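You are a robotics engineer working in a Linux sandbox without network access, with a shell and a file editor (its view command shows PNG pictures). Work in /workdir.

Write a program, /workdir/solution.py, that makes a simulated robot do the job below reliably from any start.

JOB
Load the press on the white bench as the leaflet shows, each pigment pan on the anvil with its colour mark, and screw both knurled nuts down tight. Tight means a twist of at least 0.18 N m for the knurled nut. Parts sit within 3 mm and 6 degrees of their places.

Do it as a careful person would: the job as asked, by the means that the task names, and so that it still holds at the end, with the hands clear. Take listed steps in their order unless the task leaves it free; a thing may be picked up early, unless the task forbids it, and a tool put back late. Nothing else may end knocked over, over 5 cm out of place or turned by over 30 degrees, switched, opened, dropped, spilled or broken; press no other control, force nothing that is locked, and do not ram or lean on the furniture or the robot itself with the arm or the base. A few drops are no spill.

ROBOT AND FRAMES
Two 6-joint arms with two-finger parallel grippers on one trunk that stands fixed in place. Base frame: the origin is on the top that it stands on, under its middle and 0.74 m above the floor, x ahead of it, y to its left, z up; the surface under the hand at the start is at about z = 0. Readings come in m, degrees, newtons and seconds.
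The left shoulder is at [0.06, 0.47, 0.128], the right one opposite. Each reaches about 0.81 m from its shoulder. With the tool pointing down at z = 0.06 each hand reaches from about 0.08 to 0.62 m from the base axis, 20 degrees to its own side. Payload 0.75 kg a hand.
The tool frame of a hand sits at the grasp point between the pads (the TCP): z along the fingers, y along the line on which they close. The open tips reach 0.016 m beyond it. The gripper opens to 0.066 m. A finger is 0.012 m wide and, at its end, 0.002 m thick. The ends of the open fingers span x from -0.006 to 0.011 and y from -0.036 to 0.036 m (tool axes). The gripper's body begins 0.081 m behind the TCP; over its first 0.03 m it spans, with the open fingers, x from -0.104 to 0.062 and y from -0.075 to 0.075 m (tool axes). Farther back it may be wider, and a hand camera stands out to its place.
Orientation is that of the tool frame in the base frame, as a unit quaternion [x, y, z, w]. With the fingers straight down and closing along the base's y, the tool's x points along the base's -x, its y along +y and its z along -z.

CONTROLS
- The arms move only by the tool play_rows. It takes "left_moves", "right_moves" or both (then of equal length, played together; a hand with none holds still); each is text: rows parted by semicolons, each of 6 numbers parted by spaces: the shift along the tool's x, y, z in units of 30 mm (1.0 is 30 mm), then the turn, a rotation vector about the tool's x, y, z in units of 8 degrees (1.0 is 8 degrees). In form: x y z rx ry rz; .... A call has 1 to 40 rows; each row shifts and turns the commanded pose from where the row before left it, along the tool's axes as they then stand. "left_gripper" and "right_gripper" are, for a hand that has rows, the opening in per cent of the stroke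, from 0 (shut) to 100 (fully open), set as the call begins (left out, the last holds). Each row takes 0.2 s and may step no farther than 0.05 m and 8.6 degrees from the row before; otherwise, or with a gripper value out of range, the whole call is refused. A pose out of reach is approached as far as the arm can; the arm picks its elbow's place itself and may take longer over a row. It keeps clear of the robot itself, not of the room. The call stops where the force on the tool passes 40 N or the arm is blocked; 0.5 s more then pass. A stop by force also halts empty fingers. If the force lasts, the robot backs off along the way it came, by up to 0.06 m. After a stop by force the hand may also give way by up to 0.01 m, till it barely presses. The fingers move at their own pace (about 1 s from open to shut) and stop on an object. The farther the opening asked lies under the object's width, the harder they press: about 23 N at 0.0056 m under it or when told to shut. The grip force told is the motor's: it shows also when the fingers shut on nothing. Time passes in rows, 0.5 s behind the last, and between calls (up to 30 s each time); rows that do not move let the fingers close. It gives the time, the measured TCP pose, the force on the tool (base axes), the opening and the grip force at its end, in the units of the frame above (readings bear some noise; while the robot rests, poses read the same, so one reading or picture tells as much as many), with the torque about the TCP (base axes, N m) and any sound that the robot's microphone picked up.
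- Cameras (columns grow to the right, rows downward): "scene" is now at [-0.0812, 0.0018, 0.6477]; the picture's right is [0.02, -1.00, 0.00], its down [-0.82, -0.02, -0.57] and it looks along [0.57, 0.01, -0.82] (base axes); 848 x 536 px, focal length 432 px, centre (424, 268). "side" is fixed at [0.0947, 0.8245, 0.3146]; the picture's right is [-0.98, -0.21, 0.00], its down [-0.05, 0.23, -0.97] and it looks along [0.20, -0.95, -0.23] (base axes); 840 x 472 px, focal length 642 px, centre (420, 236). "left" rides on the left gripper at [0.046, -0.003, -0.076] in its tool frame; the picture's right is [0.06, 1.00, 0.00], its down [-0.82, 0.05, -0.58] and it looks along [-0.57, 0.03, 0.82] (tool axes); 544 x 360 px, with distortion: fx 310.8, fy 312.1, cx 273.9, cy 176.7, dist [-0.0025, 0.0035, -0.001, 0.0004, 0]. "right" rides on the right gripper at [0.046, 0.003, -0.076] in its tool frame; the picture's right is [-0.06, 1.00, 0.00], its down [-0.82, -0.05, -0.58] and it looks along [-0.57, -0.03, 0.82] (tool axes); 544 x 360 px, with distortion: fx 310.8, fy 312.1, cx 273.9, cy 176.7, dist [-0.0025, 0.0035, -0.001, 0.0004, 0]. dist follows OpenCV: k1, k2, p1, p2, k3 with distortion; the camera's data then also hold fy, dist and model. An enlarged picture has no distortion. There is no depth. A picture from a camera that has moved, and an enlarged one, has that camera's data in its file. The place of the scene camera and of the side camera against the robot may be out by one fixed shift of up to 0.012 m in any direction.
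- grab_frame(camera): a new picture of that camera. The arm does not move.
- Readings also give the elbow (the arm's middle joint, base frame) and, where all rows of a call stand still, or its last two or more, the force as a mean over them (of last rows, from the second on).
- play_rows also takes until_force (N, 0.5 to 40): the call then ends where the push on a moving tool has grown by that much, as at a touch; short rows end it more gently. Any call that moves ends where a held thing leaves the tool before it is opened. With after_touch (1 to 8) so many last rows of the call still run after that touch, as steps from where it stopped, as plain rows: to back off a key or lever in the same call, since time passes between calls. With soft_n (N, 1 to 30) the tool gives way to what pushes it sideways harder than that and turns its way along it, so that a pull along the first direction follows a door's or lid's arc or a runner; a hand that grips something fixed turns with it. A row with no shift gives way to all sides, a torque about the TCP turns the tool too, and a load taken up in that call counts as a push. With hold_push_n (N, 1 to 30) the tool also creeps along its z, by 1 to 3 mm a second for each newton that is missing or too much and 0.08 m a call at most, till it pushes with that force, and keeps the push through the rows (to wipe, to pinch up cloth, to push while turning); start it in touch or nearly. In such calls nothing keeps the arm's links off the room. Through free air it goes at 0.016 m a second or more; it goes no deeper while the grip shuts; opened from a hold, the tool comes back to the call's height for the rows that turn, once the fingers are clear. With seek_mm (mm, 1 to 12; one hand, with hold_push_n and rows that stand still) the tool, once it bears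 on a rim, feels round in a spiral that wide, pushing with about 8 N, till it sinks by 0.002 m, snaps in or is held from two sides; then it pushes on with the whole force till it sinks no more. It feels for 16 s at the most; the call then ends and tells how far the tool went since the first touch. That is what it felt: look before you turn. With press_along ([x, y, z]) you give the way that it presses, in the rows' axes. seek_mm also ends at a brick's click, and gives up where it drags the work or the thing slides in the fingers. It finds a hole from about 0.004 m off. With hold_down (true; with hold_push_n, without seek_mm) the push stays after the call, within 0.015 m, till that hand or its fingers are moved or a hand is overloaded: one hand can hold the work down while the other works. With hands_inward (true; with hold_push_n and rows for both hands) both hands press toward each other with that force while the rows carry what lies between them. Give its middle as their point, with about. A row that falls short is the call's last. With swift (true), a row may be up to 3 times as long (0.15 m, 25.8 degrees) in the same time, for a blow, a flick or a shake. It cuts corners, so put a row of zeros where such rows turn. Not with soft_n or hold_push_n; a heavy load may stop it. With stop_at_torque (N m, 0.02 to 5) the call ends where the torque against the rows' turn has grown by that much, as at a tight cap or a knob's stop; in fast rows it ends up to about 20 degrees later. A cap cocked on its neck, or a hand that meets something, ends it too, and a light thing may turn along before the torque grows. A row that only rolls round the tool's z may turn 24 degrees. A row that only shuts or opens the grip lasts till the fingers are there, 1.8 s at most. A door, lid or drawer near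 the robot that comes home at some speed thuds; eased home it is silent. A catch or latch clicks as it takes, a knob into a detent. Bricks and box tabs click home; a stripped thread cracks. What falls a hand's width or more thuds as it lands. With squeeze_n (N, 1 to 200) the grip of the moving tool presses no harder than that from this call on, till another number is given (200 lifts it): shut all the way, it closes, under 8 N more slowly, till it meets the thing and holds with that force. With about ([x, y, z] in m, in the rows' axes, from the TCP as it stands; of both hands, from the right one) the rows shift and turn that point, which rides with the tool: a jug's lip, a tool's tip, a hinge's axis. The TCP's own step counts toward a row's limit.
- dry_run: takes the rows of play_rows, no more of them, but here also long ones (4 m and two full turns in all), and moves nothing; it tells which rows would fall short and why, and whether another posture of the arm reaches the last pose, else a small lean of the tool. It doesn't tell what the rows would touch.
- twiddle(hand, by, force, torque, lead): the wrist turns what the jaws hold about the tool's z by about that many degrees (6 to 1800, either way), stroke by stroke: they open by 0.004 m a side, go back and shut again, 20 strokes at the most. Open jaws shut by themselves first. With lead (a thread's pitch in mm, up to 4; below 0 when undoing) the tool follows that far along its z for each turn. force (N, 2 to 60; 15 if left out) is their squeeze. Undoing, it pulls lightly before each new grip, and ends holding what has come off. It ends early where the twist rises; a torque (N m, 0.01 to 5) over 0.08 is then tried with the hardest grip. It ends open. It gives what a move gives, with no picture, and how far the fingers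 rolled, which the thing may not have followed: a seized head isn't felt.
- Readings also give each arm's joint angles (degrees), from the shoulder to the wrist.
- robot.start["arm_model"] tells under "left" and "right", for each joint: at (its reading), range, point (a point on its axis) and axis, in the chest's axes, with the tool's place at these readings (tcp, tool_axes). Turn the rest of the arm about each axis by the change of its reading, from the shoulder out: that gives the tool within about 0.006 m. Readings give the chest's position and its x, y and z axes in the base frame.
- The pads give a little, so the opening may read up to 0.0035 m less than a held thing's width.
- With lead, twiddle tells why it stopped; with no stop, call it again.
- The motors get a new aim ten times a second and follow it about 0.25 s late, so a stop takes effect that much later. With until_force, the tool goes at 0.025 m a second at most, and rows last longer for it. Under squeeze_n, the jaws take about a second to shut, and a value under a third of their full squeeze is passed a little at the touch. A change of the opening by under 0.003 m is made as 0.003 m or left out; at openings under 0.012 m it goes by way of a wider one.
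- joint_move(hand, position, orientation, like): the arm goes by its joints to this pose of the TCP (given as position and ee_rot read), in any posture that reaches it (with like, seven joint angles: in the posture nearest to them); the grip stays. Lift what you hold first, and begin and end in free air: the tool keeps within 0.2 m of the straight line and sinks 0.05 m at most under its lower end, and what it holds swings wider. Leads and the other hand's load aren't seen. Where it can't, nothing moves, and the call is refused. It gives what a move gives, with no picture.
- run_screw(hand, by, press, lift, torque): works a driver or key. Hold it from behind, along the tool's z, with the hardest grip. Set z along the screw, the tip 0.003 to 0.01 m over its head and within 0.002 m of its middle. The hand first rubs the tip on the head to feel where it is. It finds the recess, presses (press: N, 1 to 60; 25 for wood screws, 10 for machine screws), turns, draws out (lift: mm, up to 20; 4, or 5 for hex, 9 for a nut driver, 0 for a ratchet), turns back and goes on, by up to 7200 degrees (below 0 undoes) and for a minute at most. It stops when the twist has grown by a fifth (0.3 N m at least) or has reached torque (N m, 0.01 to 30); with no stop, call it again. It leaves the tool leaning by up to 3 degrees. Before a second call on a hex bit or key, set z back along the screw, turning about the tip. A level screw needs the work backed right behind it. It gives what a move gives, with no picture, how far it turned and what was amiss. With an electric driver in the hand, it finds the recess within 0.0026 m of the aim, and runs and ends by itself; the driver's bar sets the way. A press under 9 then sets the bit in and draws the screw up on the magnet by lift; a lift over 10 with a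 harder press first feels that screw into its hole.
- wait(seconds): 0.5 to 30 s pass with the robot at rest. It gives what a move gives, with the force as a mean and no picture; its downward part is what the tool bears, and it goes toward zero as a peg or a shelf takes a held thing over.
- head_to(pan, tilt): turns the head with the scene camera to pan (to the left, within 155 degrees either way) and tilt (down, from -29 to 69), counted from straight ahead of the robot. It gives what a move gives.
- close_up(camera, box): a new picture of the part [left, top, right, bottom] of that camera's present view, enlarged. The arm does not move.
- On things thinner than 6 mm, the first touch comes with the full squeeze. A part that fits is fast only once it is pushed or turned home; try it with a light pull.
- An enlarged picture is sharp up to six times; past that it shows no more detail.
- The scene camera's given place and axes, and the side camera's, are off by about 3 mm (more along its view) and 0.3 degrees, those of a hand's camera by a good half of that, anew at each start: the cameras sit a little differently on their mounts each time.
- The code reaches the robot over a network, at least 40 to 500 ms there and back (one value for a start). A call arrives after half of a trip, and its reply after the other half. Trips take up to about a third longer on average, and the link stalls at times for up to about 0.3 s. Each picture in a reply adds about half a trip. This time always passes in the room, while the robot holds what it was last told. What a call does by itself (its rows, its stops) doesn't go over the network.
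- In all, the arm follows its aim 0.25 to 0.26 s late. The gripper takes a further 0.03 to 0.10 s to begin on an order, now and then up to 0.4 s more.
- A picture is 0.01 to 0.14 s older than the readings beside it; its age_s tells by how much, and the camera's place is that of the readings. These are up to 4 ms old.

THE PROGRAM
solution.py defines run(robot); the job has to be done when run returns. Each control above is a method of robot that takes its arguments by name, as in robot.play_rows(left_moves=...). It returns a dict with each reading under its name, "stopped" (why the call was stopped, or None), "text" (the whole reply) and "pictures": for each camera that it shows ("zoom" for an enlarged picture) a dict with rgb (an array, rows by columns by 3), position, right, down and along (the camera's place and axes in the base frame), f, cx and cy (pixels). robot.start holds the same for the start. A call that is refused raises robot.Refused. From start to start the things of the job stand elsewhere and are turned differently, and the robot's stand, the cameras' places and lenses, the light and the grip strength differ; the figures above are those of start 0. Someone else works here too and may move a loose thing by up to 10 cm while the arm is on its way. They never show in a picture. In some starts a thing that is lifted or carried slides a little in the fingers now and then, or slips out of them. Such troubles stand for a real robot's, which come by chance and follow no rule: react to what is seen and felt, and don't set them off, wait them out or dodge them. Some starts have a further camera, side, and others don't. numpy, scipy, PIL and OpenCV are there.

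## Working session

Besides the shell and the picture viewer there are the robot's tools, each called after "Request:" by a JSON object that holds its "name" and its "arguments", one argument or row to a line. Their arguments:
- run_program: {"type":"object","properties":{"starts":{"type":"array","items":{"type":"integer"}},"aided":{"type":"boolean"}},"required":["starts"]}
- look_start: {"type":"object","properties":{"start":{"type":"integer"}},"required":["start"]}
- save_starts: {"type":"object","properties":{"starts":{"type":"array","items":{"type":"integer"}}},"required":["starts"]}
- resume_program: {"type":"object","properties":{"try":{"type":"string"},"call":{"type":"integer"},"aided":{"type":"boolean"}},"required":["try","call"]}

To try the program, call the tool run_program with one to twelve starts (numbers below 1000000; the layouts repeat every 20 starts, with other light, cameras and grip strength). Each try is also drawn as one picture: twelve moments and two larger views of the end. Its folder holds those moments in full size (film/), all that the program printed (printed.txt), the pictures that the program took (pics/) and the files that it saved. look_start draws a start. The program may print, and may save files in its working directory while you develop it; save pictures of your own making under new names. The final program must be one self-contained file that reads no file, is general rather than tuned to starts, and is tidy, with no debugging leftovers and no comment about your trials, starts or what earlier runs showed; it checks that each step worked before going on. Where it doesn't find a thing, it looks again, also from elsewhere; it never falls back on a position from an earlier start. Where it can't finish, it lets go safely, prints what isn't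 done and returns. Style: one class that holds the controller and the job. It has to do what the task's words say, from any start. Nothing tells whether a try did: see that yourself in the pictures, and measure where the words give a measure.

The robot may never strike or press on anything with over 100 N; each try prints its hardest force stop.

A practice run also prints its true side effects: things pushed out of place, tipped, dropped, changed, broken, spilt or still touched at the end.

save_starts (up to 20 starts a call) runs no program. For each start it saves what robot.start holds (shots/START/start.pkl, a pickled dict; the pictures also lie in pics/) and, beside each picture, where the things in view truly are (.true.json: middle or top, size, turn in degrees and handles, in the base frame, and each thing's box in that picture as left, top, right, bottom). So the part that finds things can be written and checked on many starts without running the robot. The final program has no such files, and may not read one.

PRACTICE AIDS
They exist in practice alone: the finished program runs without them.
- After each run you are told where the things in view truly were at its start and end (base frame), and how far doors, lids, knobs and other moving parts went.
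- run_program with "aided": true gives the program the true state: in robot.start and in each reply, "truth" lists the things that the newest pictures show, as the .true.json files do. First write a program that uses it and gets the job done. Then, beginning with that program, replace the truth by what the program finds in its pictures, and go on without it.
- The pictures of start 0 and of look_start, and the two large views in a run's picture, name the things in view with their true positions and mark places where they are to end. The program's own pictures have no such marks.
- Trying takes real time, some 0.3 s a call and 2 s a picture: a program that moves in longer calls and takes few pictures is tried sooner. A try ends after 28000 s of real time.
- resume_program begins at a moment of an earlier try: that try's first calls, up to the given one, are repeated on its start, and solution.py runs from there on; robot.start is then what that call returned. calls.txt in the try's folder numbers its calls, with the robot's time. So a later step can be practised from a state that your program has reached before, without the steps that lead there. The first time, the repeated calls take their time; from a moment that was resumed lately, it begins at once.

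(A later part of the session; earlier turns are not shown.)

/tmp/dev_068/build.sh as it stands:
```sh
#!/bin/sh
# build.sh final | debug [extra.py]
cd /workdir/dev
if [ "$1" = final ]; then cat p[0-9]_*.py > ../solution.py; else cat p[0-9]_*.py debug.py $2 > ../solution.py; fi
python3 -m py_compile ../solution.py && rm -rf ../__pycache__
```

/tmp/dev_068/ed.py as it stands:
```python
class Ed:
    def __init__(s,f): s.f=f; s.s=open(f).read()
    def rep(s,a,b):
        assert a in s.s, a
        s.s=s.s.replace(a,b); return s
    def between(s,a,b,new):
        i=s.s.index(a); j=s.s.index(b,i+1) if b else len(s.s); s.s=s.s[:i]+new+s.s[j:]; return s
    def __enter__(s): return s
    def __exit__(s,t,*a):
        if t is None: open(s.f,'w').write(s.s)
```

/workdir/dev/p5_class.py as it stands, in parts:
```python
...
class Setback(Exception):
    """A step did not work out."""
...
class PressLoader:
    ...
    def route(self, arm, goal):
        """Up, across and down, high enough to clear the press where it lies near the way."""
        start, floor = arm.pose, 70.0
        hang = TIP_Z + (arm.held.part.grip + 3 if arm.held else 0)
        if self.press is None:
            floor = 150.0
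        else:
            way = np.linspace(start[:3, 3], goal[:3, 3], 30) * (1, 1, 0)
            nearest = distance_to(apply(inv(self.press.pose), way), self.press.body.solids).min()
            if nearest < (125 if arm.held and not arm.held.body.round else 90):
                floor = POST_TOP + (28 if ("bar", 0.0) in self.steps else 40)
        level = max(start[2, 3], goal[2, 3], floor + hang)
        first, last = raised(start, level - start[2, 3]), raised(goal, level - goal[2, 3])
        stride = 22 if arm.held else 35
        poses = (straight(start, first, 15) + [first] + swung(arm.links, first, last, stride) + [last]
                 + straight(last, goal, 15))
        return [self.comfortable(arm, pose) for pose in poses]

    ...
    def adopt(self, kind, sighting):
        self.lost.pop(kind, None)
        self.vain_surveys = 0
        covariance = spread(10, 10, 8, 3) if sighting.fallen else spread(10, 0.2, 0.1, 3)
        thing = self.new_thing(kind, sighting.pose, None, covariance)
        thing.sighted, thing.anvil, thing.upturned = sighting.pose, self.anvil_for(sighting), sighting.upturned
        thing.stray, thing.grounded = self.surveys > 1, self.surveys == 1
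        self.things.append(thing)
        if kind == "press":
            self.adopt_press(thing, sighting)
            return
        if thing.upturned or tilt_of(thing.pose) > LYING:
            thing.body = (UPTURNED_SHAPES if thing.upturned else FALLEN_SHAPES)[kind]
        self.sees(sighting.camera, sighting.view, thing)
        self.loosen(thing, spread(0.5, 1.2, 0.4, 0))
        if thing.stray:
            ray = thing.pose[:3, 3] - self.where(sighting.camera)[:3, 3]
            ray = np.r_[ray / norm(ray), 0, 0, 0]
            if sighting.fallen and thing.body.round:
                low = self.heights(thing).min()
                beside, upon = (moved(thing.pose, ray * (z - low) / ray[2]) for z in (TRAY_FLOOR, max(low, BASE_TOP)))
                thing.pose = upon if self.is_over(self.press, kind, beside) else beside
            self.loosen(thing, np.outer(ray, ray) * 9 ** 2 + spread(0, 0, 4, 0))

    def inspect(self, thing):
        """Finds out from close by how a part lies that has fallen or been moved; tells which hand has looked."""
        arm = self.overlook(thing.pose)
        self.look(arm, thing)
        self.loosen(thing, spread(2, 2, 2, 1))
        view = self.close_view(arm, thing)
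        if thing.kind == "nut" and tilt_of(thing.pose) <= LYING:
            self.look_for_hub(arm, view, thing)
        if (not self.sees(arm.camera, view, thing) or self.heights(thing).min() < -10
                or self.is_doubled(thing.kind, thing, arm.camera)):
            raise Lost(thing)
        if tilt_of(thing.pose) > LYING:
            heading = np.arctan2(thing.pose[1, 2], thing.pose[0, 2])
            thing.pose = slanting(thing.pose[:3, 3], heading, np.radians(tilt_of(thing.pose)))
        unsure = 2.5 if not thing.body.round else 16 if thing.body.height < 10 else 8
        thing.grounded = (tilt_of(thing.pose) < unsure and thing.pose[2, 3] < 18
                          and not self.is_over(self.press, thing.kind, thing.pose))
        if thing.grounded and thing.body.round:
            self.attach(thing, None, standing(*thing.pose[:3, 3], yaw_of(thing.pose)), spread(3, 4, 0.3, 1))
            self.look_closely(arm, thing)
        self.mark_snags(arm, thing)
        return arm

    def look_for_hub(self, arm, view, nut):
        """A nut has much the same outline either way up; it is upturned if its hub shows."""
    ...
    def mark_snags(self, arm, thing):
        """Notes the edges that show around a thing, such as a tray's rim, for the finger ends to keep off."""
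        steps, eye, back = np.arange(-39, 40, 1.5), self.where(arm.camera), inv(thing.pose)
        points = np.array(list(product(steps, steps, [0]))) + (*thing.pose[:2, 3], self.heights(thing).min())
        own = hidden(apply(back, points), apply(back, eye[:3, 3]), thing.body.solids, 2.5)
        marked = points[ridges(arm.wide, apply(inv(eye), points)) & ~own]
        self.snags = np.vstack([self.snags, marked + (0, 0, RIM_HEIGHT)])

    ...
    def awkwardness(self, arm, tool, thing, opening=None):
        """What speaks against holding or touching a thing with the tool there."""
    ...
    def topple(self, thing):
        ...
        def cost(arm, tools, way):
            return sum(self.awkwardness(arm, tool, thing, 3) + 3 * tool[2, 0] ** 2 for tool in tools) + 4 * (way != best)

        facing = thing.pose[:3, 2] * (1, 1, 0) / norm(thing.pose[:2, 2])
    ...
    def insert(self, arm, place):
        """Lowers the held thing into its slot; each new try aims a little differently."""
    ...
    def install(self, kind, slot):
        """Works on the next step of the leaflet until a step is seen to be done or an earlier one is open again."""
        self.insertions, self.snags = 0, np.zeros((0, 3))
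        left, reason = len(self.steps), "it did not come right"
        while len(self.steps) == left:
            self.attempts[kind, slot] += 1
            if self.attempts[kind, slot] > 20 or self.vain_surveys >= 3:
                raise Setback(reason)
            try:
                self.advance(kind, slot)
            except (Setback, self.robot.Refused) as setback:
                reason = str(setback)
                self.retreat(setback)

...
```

```bash
cd /workdir/dev; cat > /tmp/e.py <<'EOF'
import sys; sys.path.insert(0,'/workdir/dev')
from ed import Ed
with Ed('p5_class.py') as e:
    e.rep("        self.lost.pop(kind, None)\n        self.vain_surveys = 0\n", "        self.lost.pop(kind, None)\n")
    e.rep("        self.mark_snags(arm, thing)\n        return arm\n", "        self.mark_snags(arm, thing)\n        self.vain_surveys = 0\n        return arm\n")
    e.rep("        self.insertions, self.snags = 0, np.zeros((0, 3))\n        left, reason", "        self.insertions, self.vain_surveys, self.snags = 0, 0, np.zeros((0, 3))\n        left, reason")
    e.rep("self.vain_surveys >= 3:", "self.vain_surveys > 6:")
    e.rep("""            return sum(self.awkwardness(arm, tool, thing, 3) + 3 * tool[2, 0] ** 2 for tool in tools) + 4 * (way != best)
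""", """            strain = sum(self.awkwardness(arm, tool, thing, 3) + 3 * tool[2, 0] ** 2 for tool in tools)
            return strain + 4 * (way != best)
""")
    e.rep("""        if self.press is None:
            raise Setback("the press is not to be found")
""", """        self.vain_surveys += 2
        if self.press is None:
            raise Setback("the press is not to be found")
""")
EOF
python3 /tmp/e.py; ./build.sh final; awk 'length>120' ../solution.py; python3 -m pyflakes ../solution.py 2>&1 | head; wc ../solution.py; cat p1_geom.py p2_shapes.py
```

```text
python3.13: No module named pyflakes
  2082  13526 109121 ../solution.py
"""Loads the three-pan press as its leaflet shows and screws both knurled nuts tight.

The parts are found by matching their known shapes to the edges in the pictures. Every match corrects one joint
estimate of the hands, the cameras and the things, which makes up for the errors of the arms' own readings.
Lengths are in millimetres and poses are 4x4 matrices.
"""
from collections import Counter
from functools import cache
from itertools import product
from math import cos, sin
from types import SimpleNamespace as Record

import cv2
import numpy as np
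from scipy.spatial.transform import Rotation

inv = np.linalg.inv
norm = np.linalg.norm


# ---------------------------------------------------------------- poses

def rigid(rotation=None, position=(0, 0, 0)):
    pose = np.eye(4)
    if rotation is not None:
        pose[:3, :3] = rotation
    pose[:3, 3] = position
    return pose


def turned(rotvec):
    return cv2.Rodrigues(np.array(rotvec, float))[0]


def rotvec_of(matrix):
    return Rotation.from_matrix(matrix[:3, :3]).as_rotvec()


def standing(x=0.0, y=0.0, z=0.0, yaw=0.0):
    """Pose of something upright; yaw in radians."""
    return rigid(turned([0, 0, yaw]), (x, y, z))


def slanting(position, yaw, tilt):
    """Pose of something that leans towards a heading; angles in radians."""
    return standing(*position, yaw) @ rigid(turned([0, tilt, 0]))


def nudge(step):
    """Pose of a shift and a rotation vector."""
    return rigid(turned(step[3:]), step[:3])


def step_of(pose):
    return np.r_[pose[:3, 3], rotvec_of(pose)]


def moved(pose, twist):
    """The pose shifted and turned about its own origin, both in the axes in which it is given."""
    return rigid(turned(twist[3:]) @ pose[:3, :3], pose[:3, 3] + twist[:3])


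def twist_between(start, end):
    return np.r_[end[:3, 3] - start[:3, 3], rotvec_of(end[:3, :3] @ start[:3, :3].T)]


def shifted(pose, shift):
    return rigid(pose[:3, :3], pose[:3, 3] + shift)


def raised(pose, height):
    return shifted(pose, (0, 0, height))


def apply(pose, points):
    return np.asarray(points, float) @ pose[:3, :3].T + pose[:3, 3]


def yaw_of(pose):
    return np.arctan2(pose[1, 0], pose[0, 0])


def tilt_of(pose):
    return np.degrees(np.arccos(np.clip(pose[2, 2], -1, 1)))


def wrapped(angle, period=2 * np.pi):
    return (angle + period / 2) % period - period / 2


def spread(shift, depth, tilt, yaw):
    """Covariance of a pose from its standard deviations; the angles are given in degrees."""
    return np.diag(np.r_[shift, shift, depth, np.radians([tilt, tilt, yaw])] ** 2)


# ---------------------------------------------------------------- shapes
# A shape has edges and round walls to be matched in pictures, and solids that hide things or can be hit.
# An edge sample is a row: point, tangent, outward direction, kind of contrast, weight as a part of
# the outline, weight on the near side (where an upper edge only parts two faces of one colour), and
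# the number of the loose piece that it belongs to, if any.
# A wall is: x of its axis, lower and upper end, radius, number of samples, kind of contrast.

ANY, BRIGHT, DARK, TINT, PALE = range(5)
ANVILS, POSTS = (-48.0, 0.0, 48.0), (-86.0, 86.0)
BASE_TOP, ANVIL_TOP, SHOULDER_TOP, THREAD_END, POST_TOP, MARK_Y = 14.0, 22.0, 48.0, 70.0, 92.0, -28.0


def samples(points, tangents, outward, kind, weight):
    count = len(points)
    parts = [np.broadcast_to(np.array(a, float), (count, 3)) for a in (points, tangents, outward)]
    return np.hstack(parts + [np.tile(np.r_[kind, np.broadcast_to(weight, 2), 0], (count, 1))])


def ring(x, z, radius, count, kind=ANY, weight=1.0):
    angle = (np.arange(count) + 0.5) * 2 * np.pi / count
    out = np.c_[np.cos(angle), np.sin(angle), 0 * angle]
    return samples([x, 0, z] + radius * out, np.cross([0, 0, 1], out), out, kind, weight)


def line(start, end, count, outward, kind=ANY, weight=1.0):
    start, end = np.array(start, float), np.array(end, float)
    along = (np.arange(count)[:, None] + 1) / (count + 1)
    return samples(start + along * (end - start), (end - start) / norm(end - start), outward, kind, weight)


def outline(x, y, z, half, counts, kind=ANY, weight=1.0):
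    a, b = half
    return np.vstack([line((x - a, y + s * b, z), (x + a, y + s * b, z), counts[0], (0, s, 0), kind, weight)
                      for s in (-1, 1)]
                     + [line((x + s * a, y - b, z), (x + s * a, y + b, z), counts[1], (s, 0, 0), kind, weight)
                        for s in (-1, 1)])


def solid(x, low, high, size, holes=()):
    """An upright cylinder (size is a radius) or a box (size is two half widths), with bores."""
    return Record(x=x, low=low, high=high, size=size, holes=holes)


def shape(edges, walls, solids, height, radius, round_=True, rough=0.09, clear=1.0):
    """rough is how far the true edges may stray from these, clear how well they show."""
    return Record(edges=np.vstack(edges), walls=walls, solids=solids, height=height, radius=radius, round=round_,
                  rough=rough, clear=clear)


def press_shape():
    edges = [outline(0, 0, BASE_TOP - 0.3, (104.8, 35.8), (36, 12), DARK, (1, 0.3)),
             outline(0, 0, 2.3, (104.8, 35.8), (18, 6), DARK, 0.3)]
    walls, solids = [], [solid(0, 2.3, BASE_TOP - 0.3, (104.8, 35.8))]
    for x in ANVILS:
        edges += [ring(x, ANVIL_TOP - 0.3, 12.9, 32, BRIGHT),
                  outline(x, MARK_Y, BASE_TOP, (14.05, 5.1), (8, 4), TINT)]
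        solids.append(solid(x, BASE_TOP, ANVIL_TOP - 0.3, 12.9))
    for x in POSTS:
        edges += [ring(x, SHOULDER_TOP - 0.1, 7.95, 16, ANY, 0.6), ring(x, POST_TOP, 2.9, 10, ANY, 0.6)]
        walls += [(x, BASE_TOP + 4, SHOULDER_TOP, 8.0, 7, ANY), (x, SHOULDER_TOP, POST_TOP - 1.5, 3.93, 16, ANY)]
        solids += [solid(x, BASE_TOP, SHOULDER_TOP - 0.1, 8.0), solid(x, SHOULDER_TOP, POST_TOP - 0.8, 3.93)]
    return shape(edges, walls, solids, POST_TOP, 111.0, False)


def plate_shape():
    edges = [outline(0, 0, 6, (100, 18), (50, 8), TINT, (1, 0.25)), outline(0, 0, 0, (100, 18), (50, 8), TINT, 0.75)]
    edges += [ring(x, 6, 6.8, 24) for x in ANVILS]
    edges += [ring(x, 18, r, 16) for x in POSTS for r in (9.5, 4.6)]
    solids = [solid(0, 0, 6, (100, 18), [(x, 6.8) for x in ANVILS] + [(x, 4.6) for x in POSTS])]
    solids += [solid(x, 6, 18, 9.5, [(x, 4.6)]) for x in POSTS]
    return shape(edges, [(x, 6, 18, 9.5, 2, ANY) for x in POSTS], solids, 18.0, 102.0, False)


def bar_shape(kind=ANY):
    """kind is the contrast that is asked of every other sample along the bar's sides."""
    edges = [outline(0, 0, 9.9, (99.9, 11.9), (50, 10), ANY, (1, 0.25)),
             outline(0, 0, 0.2, (100, 12), (50, 10), ANY, 0.75)]
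    for level in edges:
        level[:100:2, 9] = kind
    edges += [ring(x, 9.9, 4.75, 24) for x in POSTS]
    return shape(edges, [], [solid(0, 0.2, 9.9, (100, 12), [(x, 4.75) for x in POSTS])], 10.0, 101.0, False)


SHAPES = {
    "press": press_shape(),
    "pan": shape([ring(0, 4, 12.2, 64, TINT), ring(0, 4, 13.0, 40, BRIGHT, 0.5)], [],
                 [solid(0, 0.5, 4, 13.0)], 4.0, 13.0),
    "collar": shape([ring(0, 21.4, 19, 56), ring(0, 22, 15.45, 36, ANY, 0.5), ring(0, 20.2, 13.6, 48),
                     ring(0, 0.5, 19, 32, ANY, 0.3), ring(0, 1.8, 13.6, 24, ANY, 0.3)],
                    [(0, 1, 21, 19, 2, ANY)], [solid(0, 1.8, 20.2, 19, [(0, 13.6)])], 22.0, 19.0),
    "tile": shape([ring(0, 6.1, 12.5, 64, ANY, (1, 0)), ring(0, 0.9, 12.5, 64), ring(0, 7, 11.6, 48, ANY, 0.4)], [],
                  [solid(0, 0.9, 6.1, 12.5)], 7.0, 12.5),
    "plunger": shape([ring(0, 7.7, 12.6, 48), ring(0, 0.5, 12.6, 36, ANY, 0.7), ring(0, 33, 4.0, 20),
                      ring(0, 30.2, 6.1, 20, ANY, 0.5)], [(0, 10, 30, 6.0, 10, ANY)],
                     [solid(0, 0.5, 7.7, 12.5), solid(0, 7.7, 30.4, 6.0)], 33.0, 12.5),
    "plate": plate_shape(),
    "bar": bar_shape(),
    "nut": shape([ring(0, 15, 13.55, 56, ANY, (1, 0.4)), ring(0, 15, 4.3, 32), ring(0, 5.5, 14.1, 48, ANY, 0.8)],
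                 [(0, 6, 14, 14.1, 2, ANY)], [solid(0, 5.5, 14.2, 14.1, [(0, 4.3)]), solid(0, 0, 5.5, 7.6, [(0, 4.3)])],
                 15.0, 14.4, rough=0.25),
}
# Over the coloured guide plate the bar's edges are told from the plate's by their paleness.
SEATED_SHAPES = dict(SHAPES, bar=bar_shape(PALE))
# On its side a part is known by its whole outline, and a plunger is told from its shadow by its colour.
FALLEN_SHAPES = dict(
    SHAPES,
    pan=shape([ring(0, 4, 12.2, 64, TINT), ring(0, 3.8, 13, 40, ANY, 0.5), ring(0, 0.2, 13, 40, ANY, 0.5)], [],
              SHAPES["pan"].solids, 4.0, 13.0),
    collar=shape([ring(0, z, radius, 48) for z, radius in ((0, 15.45), (0.6, 19), (21.4, 19), (22, 15.45))],
                 [(0, 1, 21, 19, 20, ANY)], SHAPES["collar"].solids, 22.0, 19.0, clear=0.8),
    nut=shape([SHAPES["nut"].edges, ring(0, 0.3, 7.5, 32)], [(0, 6, 14, 14.1, 16, ANY), (0, 0, 5, 7.5, 8, ANY)],
              SHAPES["nut"].solids, 15.0, 14.4, rough=0.25),
    plunger=shape([ring(0, 7.7, 12.6, 36, ANY, 0.7), ring(0, 0.5, 12.6, 36, ANY, 0.7), ring(0, 33, 4.0, 12, TINT),
                   ring(0, 30.2, 6.1, 12, ANY, 0.5)], [(0, 10, 30, 6.0, 14, TINT), (0, 0, 8, 12.5, 6, TINT)],
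                  SHAPES["plunger"].solids, 33.0, 12.5),
)
UPTURNED_SHAPES = {
    "pan": shape([ring(0, 3.8, 13, 64), ring(0, 0.2, 13, 32, ANY, 0.4)], [], SHAPES["pan"].solids, 4.0, 13.0),
    "nut": shape([ring(0, 15, 8, 40), ring(0, 15, 4.3, 32), ring(0, 9, 13.55, 56, ANY, (1, 0.4)), ring(0, 1, 14, 40)],
                 [], [solid(0, 1, 8.8, 14), solid(0, 8.8, 15, 8, [(0, 4.3)])], 15.0, 14.4, rough=0.25),
}


def is_disc(body):
    return body.round and not body.walls and body.height < body.radius


def joined(body, other, x, z):
    """A shape with another one standing on it as a loose piece, less the rims of its close-fitting holes."""
    edges = other.edges * np.r_[np.ones(10), 0.6, 0.6, 0] + np.r_[x, 0, z, np.zeros(9), body.edges[:, 12].max() + 1]
    edges = edges[distance_to(edges[:, :3], [s for s in body.solids if s.high > z + 3]) > 1.2]
    solids = [solid(x + s.x, z + s.low, z + s.high, s.size, [(x + at, r) for at, r in s.holes]) for s in other.solids]
    return shape([body.edges, edges], body.walls, body.solids + solids, body.height, body.radius, False)


def level_edges(body, eye):
    """The fixed edges of a shape, with the weights that they have from this side."""
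    edges = body.edges.copy()
    near = ((eye - edges[:, :3]) * edges[:, 6:9]).sum(1) > 0
    edges[near, 10] = edges[near, 11]
    return edges[edges[:, 10] > 0]


def edges_seen_from(body, eye):
    """The fixed edges of a shape and the outlines of its round walls."""
    edges = [level_edges(body, eye)]
    for x, low, high, radius, count, kind in body.walls:
        towards = np.arctan2(eye[1], eye[0] - x)
        opening = np.arccos(min(1.0, radius / np.hypot(eye[0] - x, eye[1])))
        for angle in (towards - opening, towards + opening):
            out = np.array([np.cos(angle), np.sin(angle), 0])
            edges.append(line([x, 0, low] + radius * out, [x, 0, high] + radius * out, count, out, kind))
    return np.vstack(edges)


def flank(body, eye):
    """Points on that side of a round part which faces the eye."""
    _, low, high, radius, *_ = body.walls[0]
    return [(*(radius * eye[:2] / norm(eye[:2])), z) for z in np.linspace(low, high, 9)]


def hidden(points, eye, solids, slack):
    """Which points lie behind the solids, these being grown by slack."""
    ray = eye - points
    ray[np.abs(ray) < 1e-9] = 1e-9

    def slab(axis, low, high):
        a, b = (low - points[:, axis]) / ray[:, axis], (high - points[:, axis]) / ray[:, axis]
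        return np.minimum(a, b), np.maximum(a, b)

    def tube(x, radius):
        start = points[:, :2] - (x, 0)
        a, b = (ray[:, :2] ** 2).sum(1), (start * ray[:, :2]).sum(1)
        square = b * b - a * ((start ** 2).sum(1) - radius ** 2)
        root = np.sqrt(np.maximum(square, 0))
        return np.where(square > 0, (-b - root) / a, 9), np.where(square > 0, (root - b) / a, -9)

    result = np.zeros(len(points), bool)
    for part in solids:
        spans = [slab(2, part.low - slack, part.high + slack)]
        if np.isscalar(part.size):
            spans.append(tube(part.x, part.size + slack))
        else:
            a, b = np.add(part.size, slack)
            spans += [slab(0, part.x - a, part.x + a), slab(1, -b, b)]
        enter = np.maximum(np.max([s[0] for s in spans], 0), 0)
        leave = np.minimum(np.min([s[1] for s in spans], 0), 1)
        behind = leave > enter
        for x, radius in part.holes:
            a, b = tube(x, radius - slack)
            behind &= (a > enter) | (b < leave)
        result |= behind
    return result


def distance_to(points, solids):
    """Distance from points to the nearest of the solids; bores count as filled."""
    best = np.full(points.shape[:-1], np.inf)
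    for part in solids:
        x, y = points[..., 0] - part.x, points[..., 1]
        gaps = [np.maximum(part.low - points[..., 2], points[..., 2] - part.high)]
        if np.isscalar(part.size):
            gaps.append(np.hypot(x, y) - part.size)
        else:
            gaps += [np.abs(x) - part.size[0], np.abs(y) - part.size[1]]
        gaps = np.array(gaps)
        best = np.minimum(best, norm(np.maximum(gaps, 0), axis=0) + np.minimum(gaps.max(0), 0))
    return best


# The finger on the side of +y in the tool frame, y counted from its pad.
TIP_NEAR, TIP_FAR, TIP_Z = 8.4, -1.6, 16.3
TIP_MIDDLE = (TIP_NEAR + TIP_FAR) / 2
FINGER_EDGES = (((TIP_NEAR, 0.1, TIP_Z - 0.1), (TIP_FAR, 0.1, TIP_Z + 0.1), 10, (0, -1, 0)),
                ((TIP_FAR, 0.1, TIP_Z + 0.1), (-9.1, 0.1, -30.1), 24, (0, -1, 0)),
                ((TIP_NEAR, 1.5, TIP_Z - 0.1), (14.8, 15.2, -15.1), 24, (1, 1, 1)))
FINGER_HULLS = (((TIP_NEAR, 0, TIP_Z), (TIP_NEAR, 1.5, TIP_Z), (TIP_FAR, 0, TIP_Z), (19.5, 25, -38), (19.5, 0, -38),
                 (-19, 3.6, -55), (-19, 45, -55), (19.5, 45, -55)),
                ((20, 0, -36), (20, 30, -36), (28, 0, -47), (28, 34, -47), (28, 0, -58), (28, 34, -58),
                 (0, 4, -58), (0, 34, -58)))


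def on_finger(points, side, opening):
    return (np.array(points, float) + (0, opening / 2, 0)) * (1, side, 1)


def fingers_shape(opening):
    edges = [line(on_finger(a, side, opening), on_finger(b, side, opening), count, np.multiply(out, (1, side, 1)), DARK)
             for side in (-1, 1) for a, b, count, out in FINGER_EDGES]
    return shape(edges, [], [], TIP_Z, 40, False)
```

```bash
cd /workdir; cp solution.py /tmp/final_074.py; rm -rf /tmp/dev_074; cp -r dev /tmp/dev_074; grep -n -i "debug\|trial\|start [0-9]\|open(" solution.py | head
```

```text
(no output)
```

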